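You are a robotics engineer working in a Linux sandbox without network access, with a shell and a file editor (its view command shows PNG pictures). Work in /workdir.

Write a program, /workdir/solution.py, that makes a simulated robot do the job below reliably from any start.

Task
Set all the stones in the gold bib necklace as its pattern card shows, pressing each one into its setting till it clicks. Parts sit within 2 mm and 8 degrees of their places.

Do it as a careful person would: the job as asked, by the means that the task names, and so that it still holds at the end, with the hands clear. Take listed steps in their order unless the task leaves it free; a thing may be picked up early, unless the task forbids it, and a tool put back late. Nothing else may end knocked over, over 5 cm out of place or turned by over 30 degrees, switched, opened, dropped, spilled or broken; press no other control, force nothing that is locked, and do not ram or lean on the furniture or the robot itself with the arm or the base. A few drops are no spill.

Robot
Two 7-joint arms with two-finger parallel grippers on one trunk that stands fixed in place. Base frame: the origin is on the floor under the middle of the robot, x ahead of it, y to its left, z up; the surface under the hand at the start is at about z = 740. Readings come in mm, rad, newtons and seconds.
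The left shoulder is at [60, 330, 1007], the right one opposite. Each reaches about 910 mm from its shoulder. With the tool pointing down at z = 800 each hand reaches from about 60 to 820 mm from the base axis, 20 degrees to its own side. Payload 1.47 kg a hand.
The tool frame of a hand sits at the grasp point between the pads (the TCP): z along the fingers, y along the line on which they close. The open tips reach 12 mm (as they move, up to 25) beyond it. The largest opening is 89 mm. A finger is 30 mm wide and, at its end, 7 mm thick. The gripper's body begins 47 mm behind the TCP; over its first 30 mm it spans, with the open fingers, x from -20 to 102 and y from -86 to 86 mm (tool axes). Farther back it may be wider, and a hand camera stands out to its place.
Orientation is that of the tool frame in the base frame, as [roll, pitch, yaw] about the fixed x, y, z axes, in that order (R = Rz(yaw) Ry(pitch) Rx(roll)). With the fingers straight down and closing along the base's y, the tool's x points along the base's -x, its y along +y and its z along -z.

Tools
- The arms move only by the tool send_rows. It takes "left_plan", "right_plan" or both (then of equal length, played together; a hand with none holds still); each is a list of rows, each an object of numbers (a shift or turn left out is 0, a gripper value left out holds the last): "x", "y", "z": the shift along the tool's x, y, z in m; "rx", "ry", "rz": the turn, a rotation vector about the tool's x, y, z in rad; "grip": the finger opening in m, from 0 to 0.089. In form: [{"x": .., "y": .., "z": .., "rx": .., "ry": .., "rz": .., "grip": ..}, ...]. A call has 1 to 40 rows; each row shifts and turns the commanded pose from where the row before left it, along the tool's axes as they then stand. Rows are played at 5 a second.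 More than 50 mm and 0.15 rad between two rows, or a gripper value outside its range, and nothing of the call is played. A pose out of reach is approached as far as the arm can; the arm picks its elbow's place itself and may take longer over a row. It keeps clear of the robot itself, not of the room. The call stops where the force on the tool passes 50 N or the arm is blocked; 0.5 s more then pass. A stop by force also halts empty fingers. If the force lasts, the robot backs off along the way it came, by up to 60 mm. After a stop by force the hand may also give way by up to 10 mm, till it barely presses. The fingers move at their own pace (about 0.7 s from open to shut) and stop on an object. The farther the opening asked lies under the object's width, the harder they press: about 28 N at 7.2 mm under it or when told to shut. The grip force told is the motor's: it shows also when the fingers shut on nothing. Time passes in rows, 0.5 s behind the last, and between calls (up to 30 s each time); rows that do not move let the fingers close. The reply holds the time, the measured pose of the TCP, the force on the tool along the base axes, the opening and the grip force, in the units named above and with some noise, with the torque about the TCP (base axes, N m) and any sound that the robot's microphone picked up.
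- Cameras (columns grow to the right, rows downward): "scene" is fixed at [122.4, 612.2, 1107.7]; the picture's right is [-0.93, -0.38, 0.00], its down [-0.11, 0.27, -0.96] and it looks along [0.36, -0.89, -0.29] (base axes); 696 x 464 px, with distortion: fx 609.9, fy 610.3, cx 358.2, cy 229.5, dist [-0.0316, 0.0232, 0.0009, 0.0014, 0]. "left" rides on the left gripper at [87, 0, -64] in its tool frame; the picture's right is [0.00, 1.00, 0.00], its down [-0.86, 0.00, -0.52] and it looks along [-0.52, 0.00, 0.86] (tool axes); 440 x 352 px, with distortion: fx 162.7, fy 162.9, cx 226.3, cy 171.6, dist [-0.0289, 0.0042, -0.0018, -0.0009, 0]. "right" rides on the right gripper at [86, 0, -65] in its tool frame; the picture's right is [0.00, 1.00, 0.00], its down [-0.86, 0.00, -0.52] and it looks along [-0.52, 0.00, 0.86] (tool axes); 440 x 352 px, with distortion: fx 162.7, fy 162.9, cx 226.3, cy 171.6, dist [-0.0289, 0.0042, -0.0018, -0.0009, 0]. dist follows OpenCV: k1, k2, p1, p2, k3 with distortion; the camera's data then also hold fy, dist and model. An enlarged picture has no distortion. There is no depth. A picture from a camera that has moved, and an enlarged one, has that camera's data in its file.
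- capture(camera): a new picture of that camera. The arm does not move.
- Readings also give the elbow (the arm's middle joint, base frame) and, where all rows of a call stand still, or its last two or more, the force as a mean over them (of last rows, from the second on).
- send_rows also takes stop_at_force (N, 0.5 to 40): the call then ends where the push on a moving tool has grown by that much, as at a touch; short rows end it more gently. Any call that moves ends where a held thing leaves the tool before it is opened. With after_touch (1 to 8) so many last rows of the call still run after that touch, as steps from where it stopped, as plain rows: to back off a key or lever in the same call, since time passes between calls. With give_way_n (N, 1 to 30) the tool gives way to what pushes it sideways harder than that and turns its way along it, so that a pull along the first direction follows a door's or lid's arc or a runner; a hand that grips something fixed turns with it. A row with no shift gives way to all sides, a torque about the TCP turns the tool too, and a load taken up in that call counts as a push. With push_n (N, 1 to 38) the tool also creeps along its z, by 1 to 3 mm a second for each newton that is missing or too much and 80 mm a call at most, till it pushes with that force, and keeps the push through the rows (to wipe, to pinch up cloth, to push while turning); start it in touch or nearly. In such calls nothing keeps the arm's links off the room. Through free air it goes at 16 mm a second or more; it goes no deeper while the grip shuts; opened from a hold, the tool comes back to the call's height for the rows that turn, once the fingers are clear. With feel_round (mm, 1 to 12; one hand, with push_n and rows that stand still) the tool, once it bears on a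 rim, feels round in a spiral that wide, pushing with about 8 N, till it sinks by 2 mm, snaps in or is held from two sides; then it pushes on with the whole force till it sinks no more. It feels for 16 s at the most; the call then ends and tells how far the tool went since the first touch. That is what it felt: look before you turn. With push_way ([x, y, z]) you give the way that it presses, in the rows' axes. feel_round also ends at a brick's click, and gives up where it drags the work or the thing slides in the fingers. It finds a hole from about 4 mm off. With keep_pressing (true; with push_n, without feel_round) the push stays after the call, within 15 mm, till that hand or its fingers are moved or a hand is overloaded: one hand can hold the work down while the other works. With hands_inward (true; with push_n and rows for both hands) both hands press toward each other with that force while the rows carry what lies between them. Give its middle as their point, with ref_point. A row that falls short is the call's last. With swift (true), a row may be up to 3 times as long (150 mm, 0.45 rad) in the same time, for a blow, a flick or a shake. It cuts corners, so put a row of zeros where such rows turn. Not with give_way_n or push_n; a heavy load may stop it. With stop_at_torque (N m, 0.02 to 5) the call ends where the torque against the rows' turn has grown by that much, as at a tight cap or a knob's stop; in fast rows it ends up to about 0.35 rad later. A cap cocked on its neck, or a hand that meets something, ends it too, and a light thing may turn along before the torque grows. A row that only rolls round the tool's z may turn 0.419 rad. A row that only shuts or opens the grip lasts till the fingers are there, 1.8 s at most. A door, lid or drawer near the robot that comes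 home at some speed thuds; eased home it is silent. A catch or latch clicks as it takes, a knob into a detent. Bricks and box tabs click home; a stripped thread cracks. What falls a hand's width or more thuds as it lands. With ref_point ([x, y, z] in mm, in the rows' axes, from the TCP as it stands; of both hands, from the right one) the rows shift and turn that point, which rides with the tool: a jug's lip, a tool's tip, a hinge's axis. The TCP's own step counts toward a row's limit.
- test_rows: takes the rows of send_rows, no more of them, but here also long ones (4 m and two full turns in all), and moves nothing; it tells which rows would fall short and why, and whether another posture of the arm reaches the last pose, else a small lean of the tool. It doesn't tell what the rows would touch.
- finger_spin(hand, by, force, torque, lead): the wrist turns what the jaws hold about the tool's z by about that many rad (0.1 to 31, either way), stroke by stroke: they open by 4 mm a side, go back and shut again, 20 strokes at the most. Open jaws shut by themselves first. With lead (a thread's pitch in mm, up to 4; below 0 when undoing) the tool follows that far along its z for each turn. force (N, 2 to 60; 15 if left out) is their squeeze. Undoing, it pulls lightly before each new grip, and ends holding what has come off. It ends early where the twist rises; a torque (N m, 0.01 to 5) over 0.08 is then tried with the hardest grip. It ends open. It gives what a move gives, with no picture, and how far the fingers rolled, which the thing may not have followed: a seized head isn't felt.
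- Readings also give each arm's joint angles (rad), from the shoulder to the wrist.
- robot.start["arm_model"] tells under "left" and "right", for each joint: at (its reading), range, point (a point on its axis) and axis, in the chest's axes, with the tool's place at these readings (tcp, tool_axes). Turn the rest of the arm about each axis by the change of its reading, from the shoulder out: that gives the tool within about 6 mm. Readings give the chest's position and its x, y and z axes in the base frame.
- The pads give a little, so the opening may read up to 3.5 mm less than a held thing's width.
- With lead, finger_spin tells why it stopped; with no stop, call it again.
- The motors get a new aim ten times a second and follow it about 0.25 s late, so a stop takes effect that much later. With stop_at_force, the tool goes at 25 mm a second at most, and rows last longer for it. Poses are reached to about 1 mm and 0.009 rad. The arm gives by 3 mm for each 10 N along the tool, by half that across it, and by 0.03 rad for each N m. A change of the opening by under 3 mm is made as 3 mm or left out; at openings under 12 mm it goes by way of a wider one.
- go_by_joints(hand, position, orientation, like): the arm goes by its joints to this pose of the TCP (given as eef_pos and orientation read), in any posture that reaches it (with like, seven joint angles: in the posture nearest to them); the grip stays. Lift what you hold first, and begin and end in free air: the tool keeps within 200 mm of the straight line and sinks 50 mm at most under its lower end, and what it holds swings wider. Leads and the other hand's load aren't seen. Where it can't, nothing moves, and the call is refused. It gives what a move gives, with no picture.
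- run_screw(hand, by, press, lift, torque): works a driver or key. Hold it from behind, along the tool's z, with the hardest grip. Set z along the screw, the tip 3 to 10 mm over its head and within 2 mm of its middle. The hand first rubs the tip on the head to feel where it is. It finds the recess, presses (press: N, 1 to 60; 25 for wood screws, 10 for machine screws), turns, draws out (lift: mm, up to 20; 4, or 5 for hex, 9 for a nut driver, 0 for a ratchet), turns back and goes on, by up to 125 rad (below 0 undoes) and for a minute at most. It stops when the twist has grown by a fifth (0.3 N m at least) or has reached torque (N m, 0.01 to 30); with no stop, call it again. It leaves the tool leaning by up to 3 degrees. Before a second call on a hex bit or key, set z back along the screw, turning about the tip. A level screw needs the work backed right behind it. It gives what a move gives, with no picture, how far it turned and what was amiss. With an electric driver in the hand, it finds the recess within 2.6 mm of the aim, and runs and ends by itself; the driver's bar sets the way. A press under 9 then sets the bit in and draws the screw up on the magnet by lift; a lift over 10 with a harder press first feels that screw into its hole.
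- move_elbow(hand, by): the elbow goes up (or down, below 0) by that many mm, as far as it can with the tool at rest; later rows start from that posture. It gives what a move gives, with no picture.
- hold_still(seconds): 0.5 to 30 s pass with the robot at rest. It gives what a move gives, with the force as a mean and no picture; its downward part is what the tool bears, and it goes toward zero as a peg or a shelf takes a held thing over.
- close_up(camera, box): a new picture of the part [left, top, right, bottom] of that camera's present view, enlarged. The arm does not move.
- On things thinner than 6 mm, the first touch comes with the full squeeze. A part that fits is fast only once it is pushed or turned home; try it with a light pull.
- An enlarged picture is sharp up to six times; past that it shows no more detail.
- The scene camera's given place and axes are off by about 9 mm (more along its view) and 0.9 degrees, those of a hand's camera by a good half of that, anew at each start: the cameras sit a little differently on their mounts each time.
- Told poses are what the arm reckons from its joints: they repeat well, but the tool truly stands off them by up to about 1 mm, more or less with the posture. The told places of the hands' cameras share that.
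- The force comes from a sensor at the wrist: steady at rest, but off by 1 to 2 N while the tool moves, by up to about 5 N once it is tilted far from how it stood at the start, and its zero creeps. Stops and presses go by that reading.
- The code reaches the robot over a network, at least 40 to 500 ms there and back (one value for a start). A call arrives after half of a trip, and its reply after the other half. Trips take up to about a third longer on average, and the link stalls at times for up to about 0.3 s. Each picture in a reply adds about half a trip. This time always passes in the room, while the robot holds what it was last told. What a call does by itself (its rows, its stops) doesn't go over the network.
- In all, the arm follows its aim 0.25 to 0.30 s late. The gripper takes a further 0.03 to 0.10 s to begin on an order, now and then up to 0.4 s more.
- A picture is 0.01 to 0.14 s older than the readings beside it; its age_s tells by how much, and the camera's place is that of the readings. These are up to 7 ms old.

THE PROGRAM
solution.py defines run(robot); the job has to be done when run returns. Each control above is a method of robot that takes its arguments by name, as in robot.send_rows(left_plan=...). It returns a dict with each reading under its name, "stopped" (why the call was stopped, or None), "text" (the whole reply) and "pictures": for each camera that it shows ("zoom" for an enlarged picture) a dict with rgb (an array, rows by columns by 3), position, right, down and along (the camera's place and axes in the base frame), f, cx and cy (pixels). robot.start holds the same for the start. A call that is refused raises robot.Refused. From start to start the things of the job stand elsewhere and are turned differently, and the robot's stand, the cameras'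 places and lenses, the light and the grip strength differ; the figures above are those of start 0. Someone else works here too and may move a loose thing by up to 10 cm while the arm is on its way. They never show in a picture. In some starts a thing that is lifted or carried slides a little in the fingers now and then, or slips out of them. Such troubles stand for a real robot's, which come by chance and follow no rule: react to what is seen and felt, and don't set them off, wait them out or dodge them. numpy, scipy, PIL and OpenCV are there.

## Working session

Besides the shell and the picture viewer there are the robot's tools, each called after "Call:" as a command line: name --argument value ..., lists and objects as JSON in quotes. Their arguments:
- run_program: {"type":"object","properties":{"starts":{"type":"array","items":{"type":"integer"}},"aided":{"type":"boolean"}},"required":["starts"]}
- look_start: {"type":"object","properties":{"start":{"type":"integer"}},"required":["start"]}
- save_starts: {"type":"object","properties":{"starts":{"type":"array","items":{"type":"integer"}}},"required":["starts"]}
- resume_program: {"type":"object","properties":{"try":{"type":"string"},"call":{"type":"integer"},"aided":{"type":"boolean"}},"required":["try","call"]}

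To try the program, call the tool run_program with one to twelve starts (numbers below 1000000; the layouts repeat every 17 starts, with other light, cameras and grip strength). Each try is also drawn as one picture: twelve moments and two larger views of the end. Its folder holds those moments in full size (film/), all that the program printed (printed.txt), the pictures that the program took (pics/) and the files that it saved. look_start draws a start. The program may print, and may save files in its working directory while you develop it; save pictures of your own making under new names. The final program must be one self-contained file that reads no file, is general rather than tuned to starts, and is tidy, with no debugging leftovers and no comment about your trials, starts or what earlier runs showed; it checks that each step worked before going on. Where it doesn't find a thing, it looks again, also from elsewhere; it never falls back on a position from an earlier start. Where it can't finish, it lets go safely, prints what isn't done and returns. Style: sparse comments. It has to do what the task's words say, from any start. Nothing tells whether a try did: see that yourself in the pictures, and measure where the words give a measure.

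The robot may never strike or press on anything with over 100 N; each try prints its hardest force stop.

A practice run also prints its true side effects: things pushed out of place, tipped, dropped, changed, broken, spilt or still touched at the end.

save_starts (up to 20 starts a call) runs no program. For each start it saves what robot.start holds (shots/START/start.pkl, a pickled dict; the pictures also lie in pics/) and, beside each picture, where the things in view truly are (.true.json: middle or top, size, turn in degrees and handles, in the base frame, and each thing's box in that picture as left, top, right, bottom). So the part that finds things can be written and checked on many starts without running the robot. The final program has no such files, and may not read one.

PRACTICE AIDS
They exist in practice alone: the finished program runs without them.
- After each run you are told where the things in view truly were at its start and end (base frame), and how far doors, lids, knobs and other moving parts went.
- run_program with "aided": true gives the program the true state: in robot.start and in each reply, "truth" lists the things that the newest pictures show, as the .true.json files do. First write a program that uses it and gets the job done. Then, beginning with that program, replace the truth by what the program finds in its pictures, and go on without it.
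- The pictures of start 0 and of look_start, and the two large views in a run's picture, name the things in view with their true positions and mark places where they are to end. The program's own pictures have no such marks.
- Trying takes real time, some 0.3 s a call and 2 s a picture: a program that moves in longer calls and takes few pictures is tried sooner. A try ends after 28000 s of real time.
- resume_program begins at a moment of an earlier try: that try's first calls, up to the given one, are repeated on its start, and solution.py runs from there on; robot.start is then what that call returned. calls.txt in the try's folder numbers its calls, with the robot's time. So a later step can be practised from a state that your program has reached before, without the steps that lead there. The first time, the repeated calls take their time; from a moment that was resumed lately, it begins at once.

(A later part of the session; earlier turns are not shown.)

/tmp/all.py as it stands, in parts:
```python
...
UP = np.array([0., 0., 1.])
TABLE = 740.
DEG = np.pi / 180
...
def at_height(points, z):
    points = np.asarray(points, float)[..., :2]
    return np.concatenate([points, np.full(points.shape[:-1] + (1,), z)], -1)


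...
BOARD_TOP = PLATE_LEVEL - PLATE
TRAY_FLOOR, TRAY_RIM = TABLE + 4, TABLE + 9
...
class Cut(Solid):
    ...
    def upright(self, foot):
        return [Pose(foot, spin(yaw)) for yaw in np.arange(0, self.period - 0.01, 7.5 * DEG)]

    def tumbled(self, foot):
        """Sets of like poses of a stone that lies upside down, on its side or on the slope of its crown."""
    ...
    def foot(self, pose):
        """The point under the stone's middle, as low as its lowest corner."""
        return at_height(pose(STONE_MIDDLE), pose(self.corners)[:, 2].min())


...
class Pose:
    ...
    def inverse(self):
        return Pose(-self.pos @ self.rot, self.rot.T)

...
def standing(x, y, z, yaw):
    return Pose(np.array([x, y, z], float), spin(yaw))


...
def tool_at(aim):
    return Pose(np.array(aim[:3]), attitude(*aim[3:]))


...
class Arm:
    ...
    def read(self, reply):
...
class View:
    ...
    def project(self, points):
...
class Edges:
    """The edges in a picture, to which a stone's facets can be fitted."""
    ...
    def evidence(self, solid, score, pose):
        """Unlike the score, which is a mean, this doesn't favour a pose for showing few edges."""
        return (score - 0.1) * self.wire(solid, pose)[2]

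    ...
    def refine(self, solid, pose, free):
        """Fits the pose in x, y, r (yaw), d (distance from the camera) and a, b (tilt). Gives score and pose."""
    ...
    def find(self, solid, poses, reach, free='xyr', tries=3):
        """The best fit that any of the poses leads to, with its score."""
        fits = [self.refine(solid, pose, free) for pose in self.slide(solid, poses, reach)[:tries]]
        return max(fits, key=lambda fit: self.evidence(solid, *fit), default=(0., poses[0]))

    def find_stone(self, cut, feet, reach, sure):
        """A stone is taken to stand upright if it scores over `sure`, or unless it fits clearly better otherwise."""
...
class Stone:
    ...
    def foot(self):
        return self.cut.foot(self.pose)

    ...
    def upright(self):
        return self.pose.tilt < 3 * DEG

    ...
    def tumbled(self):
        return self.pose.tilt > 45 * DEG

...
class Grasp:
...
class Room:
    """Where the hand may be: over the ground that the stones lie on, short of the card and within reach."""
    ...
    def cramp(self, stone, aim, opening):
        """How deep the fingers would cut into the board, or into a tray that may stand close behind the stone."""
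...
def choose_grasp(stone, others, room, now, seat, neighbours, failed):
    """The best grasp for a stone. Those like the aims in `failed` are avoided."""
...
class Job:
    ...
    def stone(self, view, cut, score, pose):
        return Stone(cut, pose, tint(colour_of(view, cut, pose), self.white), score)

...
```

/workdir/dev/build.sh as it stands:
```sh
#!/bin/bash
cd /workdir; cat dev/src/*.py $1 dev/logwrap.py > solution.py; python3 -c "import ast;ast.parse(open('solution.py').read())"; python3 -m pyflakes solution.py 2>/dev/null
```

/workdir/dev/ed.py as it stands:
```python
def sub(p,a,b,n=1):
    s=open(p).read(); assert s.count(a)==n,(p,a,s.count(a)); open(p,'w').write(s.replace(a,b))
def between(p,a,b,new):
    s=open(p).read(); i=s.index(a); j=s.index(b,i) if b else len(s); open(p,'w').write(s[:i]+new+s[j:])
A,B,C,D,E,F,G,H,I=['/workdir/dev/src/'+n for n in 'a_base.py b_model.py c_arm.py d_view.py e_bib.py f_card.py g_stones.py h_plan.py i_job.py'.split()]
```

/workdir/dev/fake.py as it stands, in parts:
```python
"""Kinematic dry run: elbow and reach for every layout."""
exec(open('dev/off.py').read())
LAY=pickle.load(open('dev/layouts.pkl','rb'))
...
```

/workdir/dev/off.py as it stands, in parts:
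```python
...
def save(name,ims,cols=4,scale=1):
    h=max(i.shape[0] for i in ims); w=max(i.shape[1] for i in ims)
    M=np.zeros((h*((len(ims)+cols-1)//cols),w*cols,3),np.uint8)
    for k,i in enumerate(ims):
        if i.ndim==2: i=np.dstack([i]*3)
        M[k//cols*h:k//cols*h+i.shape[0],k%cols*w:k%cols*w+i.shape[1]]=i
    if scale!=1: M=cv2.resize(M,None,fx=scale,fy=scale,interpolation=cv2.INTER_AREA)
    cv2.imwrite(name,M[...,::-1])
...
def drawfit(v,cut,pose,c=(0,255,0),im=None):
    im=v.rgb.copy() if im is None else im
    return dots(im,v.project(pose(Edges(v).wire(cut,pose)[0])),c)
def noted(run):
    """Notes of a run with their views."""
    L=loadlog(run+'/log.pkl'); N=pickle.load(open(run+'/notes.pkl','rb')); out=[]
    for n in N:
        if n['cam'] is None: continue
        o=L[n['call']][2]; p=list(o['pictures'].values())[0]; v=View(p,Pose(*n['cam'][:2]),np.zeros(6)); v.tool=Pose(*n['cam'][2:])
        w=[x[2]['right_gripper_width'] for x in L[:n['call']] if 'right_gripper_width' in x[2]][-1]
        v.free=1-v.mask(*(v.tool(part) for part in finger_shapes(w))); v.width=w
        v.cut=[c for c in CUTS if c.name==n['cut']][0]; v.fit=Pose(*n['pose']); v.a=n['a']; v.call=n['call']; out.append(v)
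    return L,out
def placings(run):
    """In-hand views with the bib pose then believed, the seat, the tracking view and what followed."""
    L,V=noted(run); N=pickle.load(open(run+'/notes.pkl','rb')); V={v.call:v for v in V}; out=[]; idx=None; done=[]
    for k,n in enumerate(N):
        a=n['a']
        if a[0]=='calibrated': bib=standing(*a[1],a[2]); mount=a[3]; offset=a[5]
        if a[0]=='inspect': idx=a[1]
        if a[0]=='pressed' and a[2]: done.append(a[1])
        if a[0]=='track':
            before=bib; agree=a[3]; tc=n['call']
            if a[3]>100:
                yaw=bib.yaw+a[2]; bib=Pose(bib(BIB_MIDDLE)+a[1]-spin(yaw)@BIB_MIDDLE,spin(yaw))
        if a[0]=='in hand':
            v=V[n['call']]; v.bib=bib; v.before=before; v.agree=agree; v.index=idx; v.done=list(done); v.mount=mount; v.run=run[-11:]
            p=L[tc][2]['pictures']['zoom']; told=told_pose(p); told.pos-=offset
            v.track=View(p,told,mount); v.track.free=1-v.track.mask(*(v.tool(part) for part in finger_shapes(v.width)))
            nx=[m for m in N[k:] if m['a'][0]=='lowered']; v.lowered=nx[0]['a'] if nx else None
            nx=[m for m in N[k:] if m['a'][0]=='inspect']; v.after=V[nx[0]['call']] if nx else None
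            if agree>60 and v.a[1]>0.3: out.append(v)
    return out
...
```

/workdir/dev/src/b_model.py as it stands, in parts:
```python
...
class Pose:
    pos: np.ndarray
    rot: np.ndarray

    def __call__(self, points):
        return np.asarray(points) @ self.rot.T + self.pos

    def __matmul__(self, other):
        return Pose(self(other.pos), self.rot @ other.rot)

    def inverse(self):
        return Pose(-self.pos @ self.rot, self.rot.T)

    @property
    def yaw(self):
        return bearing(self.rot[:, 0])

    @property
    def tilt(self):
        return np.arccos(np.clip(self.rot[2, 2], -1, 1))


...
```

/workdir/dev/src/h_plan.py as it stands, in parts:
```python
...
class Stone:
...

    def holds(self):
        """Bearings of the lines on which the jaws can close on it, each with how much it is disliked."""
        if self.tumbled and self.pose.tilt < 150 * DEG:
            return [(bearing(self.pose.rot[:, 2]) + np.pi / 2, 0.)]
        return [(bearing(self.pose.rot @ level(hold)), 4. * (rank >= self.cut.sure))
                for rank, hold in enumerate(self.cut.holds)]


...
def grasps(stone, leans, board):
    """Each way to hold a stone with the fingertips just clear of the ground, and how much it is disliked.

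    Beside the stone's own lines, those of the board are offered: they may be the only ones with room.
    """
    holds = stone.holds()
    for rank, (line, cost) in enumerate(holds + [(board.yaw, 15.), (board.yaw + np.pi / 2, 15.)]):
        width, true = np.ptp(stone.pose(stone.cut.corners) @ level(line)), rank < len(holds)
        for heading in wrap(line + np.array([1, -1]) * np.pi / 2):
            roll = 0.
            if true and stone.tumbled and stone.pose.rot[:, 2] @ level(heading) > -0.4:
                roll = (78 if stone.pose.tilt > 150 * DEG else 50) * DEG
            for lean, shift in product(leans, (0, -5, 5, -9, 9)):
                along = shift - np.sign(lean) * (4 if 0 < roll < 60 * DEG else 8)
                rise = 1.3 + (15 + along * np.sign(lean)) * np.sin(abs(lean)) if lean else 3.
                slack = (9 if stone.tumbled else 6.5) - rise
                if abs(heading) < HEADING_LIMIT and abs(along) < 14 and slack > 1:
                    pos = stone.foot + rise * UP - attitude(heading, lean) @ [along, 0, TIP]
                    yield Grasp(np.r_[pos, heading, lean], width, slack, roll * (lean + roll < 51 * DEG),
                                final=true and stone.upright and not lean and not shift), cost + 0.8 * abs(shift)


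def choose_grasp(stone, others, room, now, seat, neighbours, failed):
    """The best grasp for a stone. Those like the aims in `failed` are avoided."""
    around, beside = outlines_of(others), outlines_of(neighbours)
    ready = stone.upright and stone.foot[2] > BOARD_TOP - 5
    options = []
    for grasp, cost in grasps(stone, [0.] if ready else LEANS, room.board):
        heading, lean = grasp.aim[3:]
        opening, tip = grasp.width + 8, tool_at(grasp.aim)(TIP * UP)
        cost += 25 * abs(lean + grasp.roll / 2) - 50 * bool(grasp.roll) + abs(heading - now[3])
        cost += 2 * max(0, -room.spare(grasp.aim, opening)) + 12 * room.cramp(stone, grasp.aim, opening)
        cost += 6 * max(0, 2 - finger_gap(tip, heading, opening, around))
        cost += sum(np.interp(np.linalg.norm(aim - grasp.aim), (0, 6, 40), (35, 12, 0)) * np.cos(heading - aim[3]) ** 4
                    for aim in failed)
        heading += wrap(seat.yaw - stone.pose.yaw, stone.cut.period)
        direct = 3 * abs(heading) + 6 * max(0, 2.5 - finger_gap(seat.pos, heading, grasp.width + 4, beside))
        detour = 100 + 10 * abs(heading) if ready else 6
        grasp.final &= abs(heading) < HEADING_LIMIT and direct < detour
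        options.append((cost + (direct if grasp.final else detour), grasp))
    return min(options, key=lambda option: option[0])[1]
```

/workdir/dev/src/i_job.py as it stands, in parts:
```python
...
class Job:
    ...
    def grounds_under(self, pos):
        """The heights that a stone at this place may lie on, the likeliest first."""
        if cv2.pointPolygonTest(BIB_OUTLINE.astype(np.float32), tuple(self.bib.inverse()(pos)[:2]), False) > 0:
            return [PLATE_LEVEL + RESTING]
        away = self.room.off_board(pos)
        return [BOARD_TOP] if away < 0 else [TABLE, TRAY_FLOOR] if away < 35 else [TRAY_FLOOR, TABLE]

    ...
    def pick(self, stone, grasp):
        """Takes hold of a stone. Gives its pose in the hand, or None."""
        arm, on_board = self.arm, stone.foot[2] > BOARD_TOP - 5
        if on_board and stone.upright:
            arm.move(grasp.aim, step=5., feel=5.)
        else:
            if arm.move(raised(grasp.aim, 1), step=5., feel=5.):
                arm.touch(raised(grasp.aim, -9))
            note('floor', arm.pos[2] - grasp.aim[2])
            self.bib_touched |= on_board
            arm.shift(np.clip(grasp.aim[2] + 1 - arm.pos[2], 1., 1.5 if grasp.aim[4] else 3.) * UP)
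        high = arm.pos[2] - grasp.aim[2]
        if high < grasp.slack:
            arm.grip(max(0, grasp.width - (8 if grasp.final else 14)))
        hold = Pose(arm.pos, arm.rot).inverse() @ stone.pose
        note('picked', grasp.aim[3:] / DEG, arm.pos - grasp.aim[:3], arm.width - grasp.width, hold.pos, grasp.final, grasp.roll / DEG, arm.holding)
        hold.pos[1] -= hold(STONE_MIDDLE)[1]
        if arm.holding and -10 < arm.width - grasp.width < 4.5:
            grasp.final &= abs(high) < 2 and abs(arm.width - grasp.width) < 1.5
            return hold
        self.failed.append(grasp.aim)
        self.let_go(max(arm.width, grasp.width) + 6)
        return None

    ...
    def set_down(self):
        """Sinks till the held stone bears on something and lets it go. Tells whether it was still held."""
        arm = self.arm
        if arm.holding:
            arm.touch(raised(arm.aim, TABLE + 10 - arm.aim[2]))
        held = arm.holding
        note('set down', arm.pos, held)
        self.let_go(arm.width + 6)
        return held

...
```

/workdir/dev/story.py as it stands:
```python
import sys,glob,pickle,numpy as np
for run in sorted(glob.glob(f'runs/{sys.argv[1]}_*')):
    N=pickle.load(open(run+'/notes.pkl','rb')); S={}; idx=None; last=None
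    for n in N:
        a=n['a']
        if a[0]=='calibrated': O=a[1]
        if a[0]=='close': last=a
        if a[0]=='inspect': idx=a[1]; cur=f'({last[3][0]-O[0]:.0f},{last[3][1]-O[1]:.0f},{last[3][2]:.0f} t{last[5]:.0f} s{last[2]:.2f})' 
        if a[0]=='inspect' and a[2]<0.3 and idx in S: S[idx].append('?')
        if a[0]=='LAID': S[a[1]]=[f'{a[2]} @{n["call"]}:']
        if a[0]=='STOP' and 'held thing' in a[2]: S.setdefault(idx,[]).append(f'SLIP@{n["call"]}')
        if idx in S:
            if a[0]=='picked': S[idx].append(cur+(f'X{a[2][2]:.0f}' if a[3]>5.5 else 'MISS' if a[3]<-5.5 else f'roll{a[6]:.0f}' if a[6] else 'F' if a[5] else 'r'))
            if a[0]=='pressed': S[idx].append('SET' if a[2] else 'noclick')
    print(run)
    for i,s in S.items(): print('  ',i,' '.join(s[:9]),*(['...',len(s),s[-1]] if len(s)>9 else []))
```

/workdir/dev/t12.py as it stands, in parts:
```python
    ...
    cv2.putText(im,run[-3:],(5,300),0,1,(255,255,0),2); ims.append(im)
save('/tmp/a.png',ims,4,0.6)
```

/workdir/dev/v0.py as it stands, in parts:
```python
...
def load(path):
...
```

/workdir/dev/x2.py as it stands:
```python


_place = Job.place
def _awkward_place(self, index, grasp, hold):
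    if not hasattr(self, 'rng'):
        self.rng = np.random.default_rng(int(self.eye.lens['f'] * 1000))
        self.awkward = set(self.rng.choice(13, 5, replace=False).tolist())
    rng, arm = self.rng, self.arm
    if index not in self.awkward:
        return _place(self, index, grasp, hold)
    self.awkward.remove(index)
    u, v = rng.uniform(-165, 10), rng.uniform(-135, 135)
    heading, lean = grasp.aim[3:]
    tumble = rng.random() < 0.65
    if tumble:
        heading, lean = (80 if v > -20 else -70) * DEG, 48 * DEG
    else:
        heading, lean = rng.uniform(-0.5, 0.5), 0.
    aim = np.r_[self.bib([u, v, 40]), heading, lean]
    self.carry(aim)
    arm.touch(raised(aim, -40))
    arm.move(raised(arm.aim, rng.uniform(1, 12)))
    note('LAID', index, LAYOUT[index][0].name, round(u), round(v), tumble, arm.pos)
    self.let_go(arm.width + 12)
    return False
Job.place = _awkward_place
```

```bash
cd /workdir; cat > dev/t13.py <<'E'
exec(open('dev/off.py').read())
import multiprocessing as mp
SEL={'119':[44,530],'120':[60,72,74,197,600,604,641],'122':[59,61,70,710,712],'125':[51,585],'127':[475],'128':[50],'133':[56]}
def one(s):
    run='runs/013_start'+s; L,V=noted(run); N=pickle.load(open(run+'/notes.pkl','rb')); cal=[n['a'] for n in N if n['a'][0]=='calibrated'][-1]; bib=standing(*cal[1],cal[2]); ims=[]
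    room=Room(bib,standing(*(bib.pos[:2]+[150,0]),740,0)); room.right-=80; room.left+=80
    for c in SEL[s]:
        v=[v for v in V if v.call>=c and v.a[0]=='close'][0]; foot=v.a[3]-v.a[4]; t=time.process_time()
        sc,p=Edges(v).find_stone(v.cut,[at_height(foot,740.),at_height(foot,744.)],12,0.62); st=Stone(v.cut,p,0,sc); t=time.process_time()-t
        failed=[]; txt=''
        for k in range(4):
            g=choose_grasp(st,[],room,np.zeros(5),bib,[],failed); failed.append(g.aim)
            txt+=f' | h{g.aim[3]/DEG:.0f} l{g.aim[4]/DEG:.0f} x{tool_at(g.aim).inverse()(st.foot+3*UP)[0]:.0f} r{g.roll/DEG:.0f} c{room.cramp(st,g.aim,g.width+8):.1f}'
            if k==0: g0=g
        print(s,v.call,v.cut.name,f'{sc:.2f} t{p.tilt/DEG:.0f}',(st.foot-at_height(bib.pos,0)).round(),f'{t:.1f}s',txt)
        im=drawfit(v,v.cut,p,(255,0,0))
        for side in(1,-1): cv2.polylines(im,[v.project(tool_at(g0.aim)(np.array([[-15,0,25],[15,0,25],[15,7,25],[-15,7,25]])*[1,side,1]+[0,side*(g0.width/2+4),0])).round().astype(np.int32)],True,(255,255,0),1)
        cv2.putText(im,f'{s}:{v.call} {sc:.2f} t{p.tilt/DEG:.0f} z{st.foot[2]:.0f}',(5,24),0,.8,(255,255,0),2); ims.append(im)
    return ims
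with mp.Pool(2) as P: save('/tmp/a.png',sum(P.map(one,SEL),[]),5,0.75)
E
OMP_NUM_THREADS=1 python3 dev/t13.py
```

```text
119 44 hexagon 0.47 t0 [-141. -127.  744.] 1.8s  | h-68 l10 x-8 r0 c0.0 | h52 l-10 x13 r0 c0.8 | h112 l0 x9 r0 c0.0 | h91 l0 x0 r0 c0.0
119 530 big round 0.48 t0 [ -39. -142.  740.] 1.5s  | h-89 l0 x9 r0 c0.0 | h-89 l25 x-9 r0 c0.0 | h1 l0 x0 r0 c3.0 | h91 l0 x-9 r0 c0.0
122 59 hexagon 0.62 t46 [-122. -120.  740.] 2.9s  | h76 l-15 x13 r50 c1.9 | h76 l-20 x13 r50 c2.5 | h76 l-10 x13 r50 c2.4 | h76 l-25 x9 r50 c4.7
122 61 hexagon 0.15 t0 [-122. -117.  740.] 2.8s  | h87 l-15 x13 r0 c1.3 | h-93 l25 x-13 r0 c1.3 | h-93 l15 x-13 r0 c1.3 | h87 l-25 x13 r0 c1.3
122 70 hexagon 0.45 t135 [-123. -122.  741.] 2.7s  | h-104 l0 x-9 r50 c2.7 | h90 l-20 x8 r0 c0.2 | h-104 l0 x-9 r50 c2.7 | h-90 l25 x-9 r0 c0.0
122 710 big round 0.61 t179 [ -23. -123.  740.] 2.3s  | h84 l-30 x13 r78 c0.2 | h-96 l20 x-8 r0 c0.5 | h-74 l15 x-13 r0 c2.0 | h84 l-30 x9 r78 c2.1
122 712 big round 0.43 t0 [ -23. -123.  744.] 2.3s  | h84 l0 x5 r0 c0.0 | h-74 l0 x-9 r0 c0.0 | h61 l-10 x13 r0 c0.3 | h-96 l20 x-8 r0 c0.0
127 475 big round 0.48 t0 [ -47. -141.  740.] 2.1s  | h86 l0 x-9 r0 c0.0 | h-94 l25 x-9 r0 c0.0 | h-4 l0 x0 r0 c3.0 | h-49 l20 x-4 r0 c1.5
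128 62 hexagon 0.52 t0 [-110. -139.  744.] 2.5s  | h-18 l0 x0 r0 c0.0 | h42 l0 x0 r0 c0.0 | h-78 l0 x0 r0 c0.0 | h-18 l0 x-9 r0 c0.0
120 60 hexagon 0.72 t139 [-101. -128.  741.] 2.0s  | h-95 l0 x0 r50 c2.7 | h-95 l0 x-9 r50 c2.7 | h-95 l0 x-5 r50 c2.7 | h-95 l20 x-5 r0 c0.1
120 72 hexagon 0.72 t139 [-101. -128.  741.] 1.9s  | h-95 l0 x0 r50 c2.7 | h-95 l0 x-9 r50 c2.7 | h-95 l0 x-5 r50 c2.7 | h-95 l25 x-5 r0 c0.2
120 74 hexagon 0.43 t117 [-102. -128.  740.] 2.6s  | h-94 l0 x0 r50 c3.1 | h-94 l0 x-9 r50 c3.1 | h-94 l0 x-5 r50 c3.1 | h86 l-20 x4 r0 c0.5
120 197 hexagon 0.60 t139 [-101. -127.  741.] 2.7s  | h-96 l0 x0 r50 c2.7 | h-96 l0 x-9 r50 c2.7 | h-96 l0 x-5 r50 c2.7 | h-96 l20 x-5 r0 c0.4
120 600 big round 0.73 t138 [ -40. -144.  741.] 2.4s  | h91 l-20 x5 r50 c0.0 | h91 l-20 x0 r50 c0.0 | h91 l-20 x9 r50 c0.2 | h91 l-15 x13 r50 c1.2
120 604 big round 0.50 t158 [ -40. -148.  743.] 2.4s  | h47 l-30 x9 r78 c0.0 | h111 l-30 x9 r78 c0.0 | h-1 l0 x0 r0 c0.0 | h-90 l0 x0 r0 c0.0
120 641 big round 0.50 t130 [ -44. -150.  740.] 2.2s  | h-90 l0 x5 r0 c0.0 | h-17 l0 x0 r0 c2.8 | h90 l0 x-9 r0 c0.0 | h-17 l0 x-9 r0 c2.8
125 51 hexagon 0.66 t91 [-111. -123.  740.] 2.6s  | h-90 l20 x-8 r0 c0.4 | h90 l-20 x8 r0 c0.4 | h-67 l10 x-13 r0 c3.5 | h90 l-10 x8 r0 c1.9
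125 585 big round 0.46 t0 [ -26. -120.  740.] 2.1s  | h-80 l20 x-13 r0 c1.3 | h90 l-20 x8 r0 c0.6 | h78 l-10 x13 r0 c2.5 | h100 l-20 x13 r0 c1.3
133 56 hexagon 0.49 t0 [-112. -121.  744.] 2.6s  | h-90 l0 x-5 r0 c0.0 | h90 l-20 x8 r0 c0.0 | h90 l0 x9 r0 c0.0 | h-63 l10 x-13 r0 c2.3
```

View /tmp/a.png

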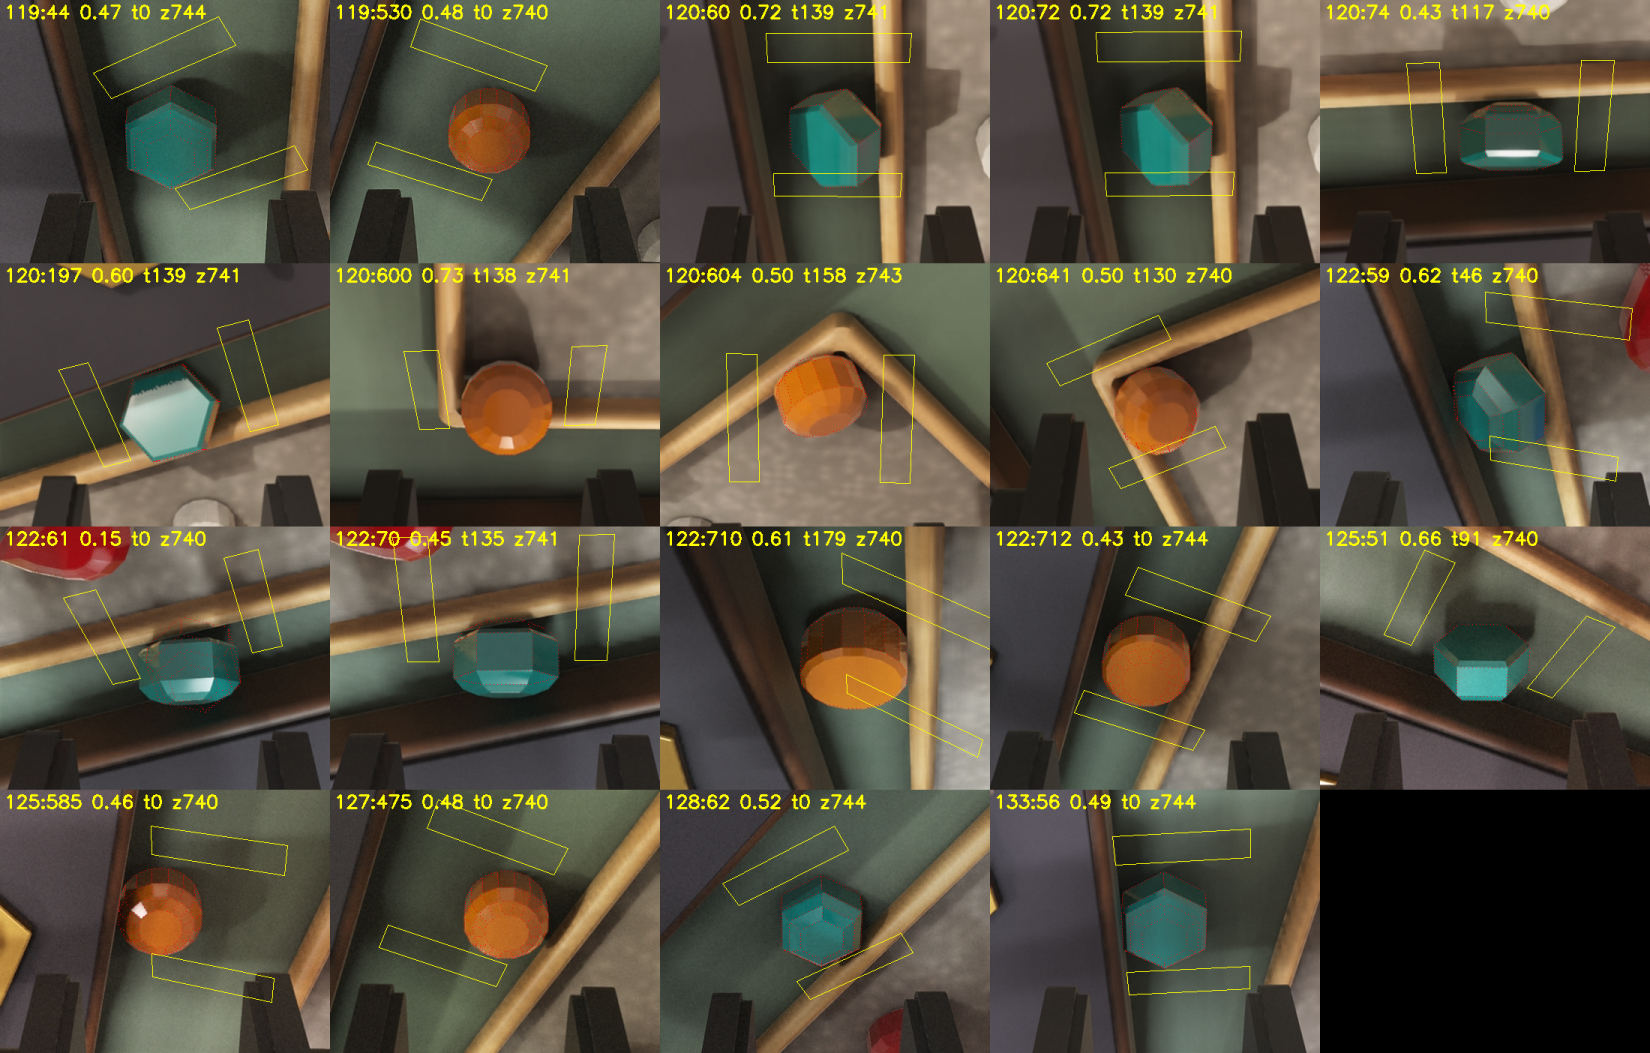

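```bash
cd /workdir; python3 - <<'E'
import pickle,numpy as np
R=pickle.load(open('/tmp/R.pkl','rb'))
for r in R:
    if r[0] in('128','130','133') and abs(r[3][1])<152 and r[4]<170: print(*r)
E
cat > /tmp/t.py <<'E'
exec(open('dev/off.py').read())
for s,c in (('119',44),('122',712),('133',56),('128',62)):
    L,V=noted('runs/013_start'+s); v=[v for v in V if v.call>=c and v.a[0]=='close'][0]; foot=v.a[3]-v.a[4]; e=Edges(v)
    for z in (740.,744.):
        f=at_height(foot,z)
        for nm,P,fr in (('up',v.cut.upright(f),'xyr'),('down',v.cut.tumbled(f)[0],'xyrab')):
            sc,p=e.find(v.cut,P,12,fr); s2,p2=e.refine(v.cut,p,'xyrd'); print(s,z,nm,round(sc,2),round(e.evidence(v.cut,sc,p),1),round(p.tilt/DEG),'| d',round(s2,2),v.cut.foot(p2)[2].round(1))
E
python3 /tmp/t.py
```

```text
128 47 hexagon [-110. -141.] 160 0 0.45 0.6 0.61 740.8
128 62 hexagon [-110. -139.] 160 0 0.52 0.51 0.59 742.0
128 76 hexagon [-112. -142.] 161 0 0.45 0.58 0.6 740.8
128 104 hexagon [-111. -140.] 161 0 0.51 0.51 0.56 741.7
128 118 hexagon [-111. -143.] 160 0 0.45 0.6 0.58 740.6
128 146 hexagon [-106. -139.] 160 0 0.5 0.53 0.59 741.8
128 160 hexagon [-107. -143.] 160 0 0.46 0.58 0.59 740.7
128 535 big round [ -35. -131.] 160 0 0.42 0.51 0.54 741.2
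128 554 big round [ -37. -133.] 160 0 0.43 0.53 0.56 741.2
128 556 big round [ -36. -132.] 161 0 0.43 0.53 0.55 741.2
128 569 big round [ -37. -132.] 160 0 0.42 0.51 0.56 741.6
128 745 hexagon [-106. -143.] 161 0 0.45 0.59 0.6 740.8
128 759 hexagon [-105. -142.] 161 0 0.48 0.58 0.61 741.1
128 787 hexagon [-108. -141.] 160 0 0.43 0.63 0.64 740.7
128 801 hexagon [-104. -140.] 160 0 0.44 0.58 0.59 740.9
128 829 hexagon [-104. -141.] 160 0 0.43 0.62 0.62 740.6
128 843 hexagon [-103. -139.] 160 0 0.44 0.59 0.61 741.1
128 871 hexagon [-102. -141.] 161 0 0.45 0.57 0.59 741.2
130 49 hexagon [-144. -148.] 149 0 0.51 0.57 0.59 741.5
130 545 big round [  38. -130.] 150 0 0.43 0.25 0.43 744.1
130 582 big round [  39. -129.] 150 0 0.43 0.29 0.43 743.8
130 619 big round [  39. -130.] 158 0 0.44 0.29 0.44 744.0
130 656 big round [  38. -130.] 150 0 0.43 0.25 0.43 743.8
130 692 big round [  39. -129.] 151 0 0.44 0.28 0.44 743.6
133 56 hexagon [-112. -121.] 169 0 0.49 0.29 0.49 744.1
133 110 hexagon [-110. -121.] 147 4 0.44 0.42 0.44 743.1
133 164 hexagon [-111. -121.] 167 0 0.34 0.29 0.34 743.2
133 179 hexagon [-112. -121.] 168 0 0.52 0.32 0.52 743.8
133 200 hexagon [-110. -121.] 148 4 0.43 0.41 0.43 743.2
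133 585 big round [ -40. -140.] 168 0 0.44 0.51 0.54 741.2
133 753 hexagon [-112. -121.] 169 0 0.51 0.32 0.51 743.9
133 780 hexagon [-111. -121.] 168 0 0.31 0.26 0.32 743.2
133 794 hexagon [-112. -121.] 169 0 0.49 0.3 0.49 744.2
133 814 hexagon [-112. -121.] 169 0 0.49 0.3 0.49 744.1
133 845 hexagon [-111. -121.] 168 0 0.33 0.28 0.33 743.4
133 885 hexagon [-110. -121.] 147 4 0.44 0.4 0.44 743.3
133 926 hexagon [-112. -121.] 169 0 0.49 0.31 0.49 744.1
119 740.0 up 0.3 34.5 0 | d 0.47 744.0
119 740.0 down 0.69 65.0 180 | d 0.69 739.8
119 744.0 up 0.47 66.3 0 | d 0.47 743.9
119 744.0 down 0.47 41.6 169 | d 0.51 740.9
122 740.0 up 0.26 31.4 0 | d 0.43 744.3
122 740.0 down 0.72 71.5 180 | d 0.73 740.3
122 744.0 up 0.43 65.6 0 | d 0.43 744.2
122 744.0 down 0.44 41.1 177 | d 0.65 740.5
133 740.0 up 0.3 31.9 0 | d 0.49 744.0
133 740.0 down 0.72 64.1 180 | d 0.72 739.9
133 744.0 up 0.49 65.3 0 | d 0.49 744.1
133 744.0 down 0.47 39.1 177 | d 0.61 740.4
128 740.0 up 0.51 63.1 0 | d 0.59 742.0
128 740.0 down 0.57 46.3 179 | d 0.61 738.3
128 744.0 up 0.52 67.6 0 | d 0.59 742.0
128 744.0 down 0.47 36.9 175 | d 0.47 744.2
```

```bash
cd /workdir; python3 - <<'E'
exec(open('dev/ed.py').read())
sub(I,"[TABLE, TRAY_FLOOR] if away < 35 else [TRAY_FLOOR, TABLE]","[TABLE] if away < 30 else [TRAY_FLOOR, TABLE]")
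sub(H,"""    def holds(self):""","""    @property
    def on_board(self):
        return self.foot[2] > BOARD_TOP - 5

    def holds(self):""")
sub(H,"if true and stone.tumbled and stone.pose","if true and stone.tumbled and stone.on_board and stone.pose")
sub(H,"ready = stone.upright and stone.foot[2] > BOARD_TOP - 5","ready = stone.upright and stone.on_board")
sub(H,"""                    yield Grasp(np.r_[pos, heading, lean], width, slack, roll * (lean + roll < 51 * DEG),
                                final=true and stone.upright and not lean and not shift), cost + 0.8 * abs(shift)
""","""                    final = true and stone.upright and not lean and not shift
                    yield (Grasp(np.r_[pos, heading, lean], width, slack, roll * (lean + roll < 51 * DEG), final),
                           cost + 0.8 * abs(shift) + 6 * (abs(along) > 10))
""")
sub(I,"""        arm, on_board = self.arm, stone.foot[2] > BOARD_TOP - 5
        if on_board and stone.upright:""","""        arm = self.arm
        if stone.on_board and stone.upright:""")
sub(I,"self.bib_touched |= on_board","self.bib_touched |= stone.on_board")
X='dev/x2.py'
sub(X,"int(self.eye.lens['f'] * 1000)","int(self.eye.lens['rgb'].sum())")
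sub(X,"choice(13, 5,","choice(13, 4,")
sub(X,"    u, v = rng.uniform(-165, 10), rng.uniform(-135, 135)\n","""    u, v = rng.uniform(-165, 10), rng.choice([-1, 1]) * rng.uniform(*[(0, 110), (130, 165), (112, 145), (112, 135)][len(self.awkward)])
""")
sub('dev/story.py',"if a[3]>5.5 else 'MISS' if a[3]<-5.5","if a[3]>4.5 else 'MISS' if not a[7] or a[3]<-10")
E
OMP_NUM_THREADS=1 python3 dev/t13.py | cut -c1-200; T=1 OMP_NUM_THREADS=1 python3 dev/fake.py 0 3 8 10 13 16; dev/build.sh dev/x2.py
```

```text
119 44 hexagon 0.47 t0 [-141. -127.  744.] 2.4s  | h-68 l10 x-8 r0 c0.0 | h112 l0 x9 r0 c0.0 | h52 l-10 x13 r0 c0.8 | h91 l0 x0 r0 c0.0
119 530 big round 0.48 t0 [ -39. -142.  740.] 1.5s  | h-89 l0 x9 r0 c0.0 | h-89 l25 x-9 r0 c0.0 | h1 l0 x0 r0 c3.0 | h91 l0 x-9 r0 c0.0
122 59 hexagon 0.62 t46 [-122. -120.  740.] 2.4s  | h90 l-20 x8 r0 c0.3 | h-90 l15 x-8 r0 c0.6 | h76 l-15 x13 r0 c1.9 | h-104 l0 x-9 r0 c2.9
122 61 hexagon 0.15 t0 [-122. -117.  740.] 2.5s  | h87 l-15 x13 r0 c1.3 | h-93 l25 x-13 r0 c1.3 | h-93 l15 x-13 r0 c1.3 | h87 l0 x9 r0 c3.0
122 70 hexagon 0.45 t135 [-123. -122.  741.] 2.6s  | h90 l-20 x8 r0 c0.2 | h-90 l25 x-9 r0 c0.0 | h76 l-15 x13 r0 c1.6 | h-104 l0 x-9 r0 c2.7
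122 710 big round 0.61 t179 [ -23. -123.  740.] 2.2s  | h84 l-20 x8 r0 c0.5 | h-96 l20 x-8 r0 c0.5 | h-74 l15 x-13 r0 c2.0 | h84 l-10 x8 r0 c2.2
122 712 big round 0.43 t0 [ -23. -123.  744.] 2.2s  | h84 l0 x5 r0 c0.0 | h-74 l0 x-9 r0 c0.0 | h84 l-20 x8 r0 c0.0 | h61 l-10 x13 r0 c0.3
127 475 big round 0.48 t0 [ -47. -141.  740.] 2.1s  | h86 l0 x-9 r0 c0.0 | h-94 l25 x-9 r0 c0.0 | h-4 l0 x0 r0 c3.0 | h-49 l20 x-4 r0 c1.5
128 62 hexagon 0.52 t0 [-110. -139.  744.] 2.5s  | h-18 l0 x0 r0 c0.0 | h42 l0 x0 r0 c0.0 | h-78 l0 x0 r0 c0.0 | h-18 l0 x-9 r0 c0.0
120 60 hexagon 0.72 t139 [-101. -128.  741.] 2.4s  | h85 l-20 x8 r0 c0.1 | h-95 l25 x-9 r0 c0.0 | h-95 l10 x-8 r0 c1.8 | h85 l-20 x4 r0 c0.5
120 72 hexagon 0.72 t139 [-101. -128.  741.] 2.2s  | h85 l-20 x8 r0 c0.1 | h-95 l20 x-4 r0 c0.3 | h-95 l15 x-8 r0 c0.9 | h85 l-20 x4 r0 c0.3
120 74 hexagon 0.43 t117 [-102. -128.  740.] 2.2s  | h-94 l25 x-9 r0 c0.3 | h86 l-20 x8 r0 c0.5 | h-94 l25 x-4 r0 c0.7 | h-94 l10 x-8 r0 c2.2
120 197 hexagon 0.60 t139 [-101. -127.  741.] 2.4s  | h84 l-20 x8 r0 c0.2 | h-96 l25 x-9 r0 c0.0 | h-96 l10 x-8 r0 c1.8 | h-90 l25 x-4 r0 c0.0
120 600 big round 0.73 t138 [ -40. -144.  741.] 2.2s  | h-89 l0 x5 r0 c0.0 | h91 l0 x-9 r0 c0.0 | h91 l-20 x8 r0 c0.2 | h0 l0 x0 r0 c2.7
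120 604 big round 0.50 t158 [ -40. -148.  743.] 2.3s  | h-1 l0 x0 r0 c0.0 | h90 l0 x0 r0 c0.0 | h-48 l0 x-5 r0 c0.0 | h47 l0 x-5 r0 c0.0
120 641 big round 0.50 t130 [ -44. -150.  740.] 2.3s  | h-90 l0 x5 r0 c0.0 | h-17 l0 x0 r0 c2.8 | h90 l0 x-9 r0 c0.0 | h-17 l0 x-9 r0 c2.8
125 51 hexagon 0.66 t91 [-111. -123.  740.] 2.6s  | h-90 l20 x-8 r0 c0.4 | h90 l-20 x8 r0 c0.4 | h-67 l10 x-13 r0 c3.5 | h90 l-10 x8 r0 c1.9
125 585 big round 0.46 t0 [ -26. -120.  740.] 2.0s  | h-90 l20 x-8 r0 c0.6 | h100 l-20 x13 r0 c1.3 | h78 l0 x9 r0 c3.0 | h-80 l0 x-9 r0 c3.0
133 56 hexagon 0.49 t0 [-112. -121.  744.] 2.8s  | h-90 l0 x-5 r0 c0.0 | h90 l-20 x8 r0 c0.0 | h90 l0 x9 r0 c0.0 | h-90 l20 x-8 r0 c0.0
0 [ 520 -175] wall-limit -362 elbow -324.0 -348.0 -199.0 z 1233.0 swings 35 miss 0.0 J 0.31 cpu 9
3 [ 620 -275] wall-limit -462 elbow -334.0 -369.0 -199.0 z 1205.0 swings 18 miss 0.0 J 0.12 cpu 7
8 [ 620 -175] wall-limit -362 elbow -321.0 -343.0 -170.0 z 1156.0 swings 12 miss 0.0 J 0.13 cpu 7
10 [ 670 -175] wall-limit -362 elbow -332.0 -336.0 -153.0 z 1142.0 swings 11 miss 0.0 J 0.1 cpu 7
13 [ 670 -225] wall-limit -412 elbow -334.0 -378.0 -149.0 z 1149.0 swings 16 miss 0.0 J 0.06 cpu 7
16 [ 770 -225] wall-limit -412 elbow -325.0 -371.0 -143.0 z 1033.0 swings 5 miss 0.0 J 0.11 cpu 6
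```

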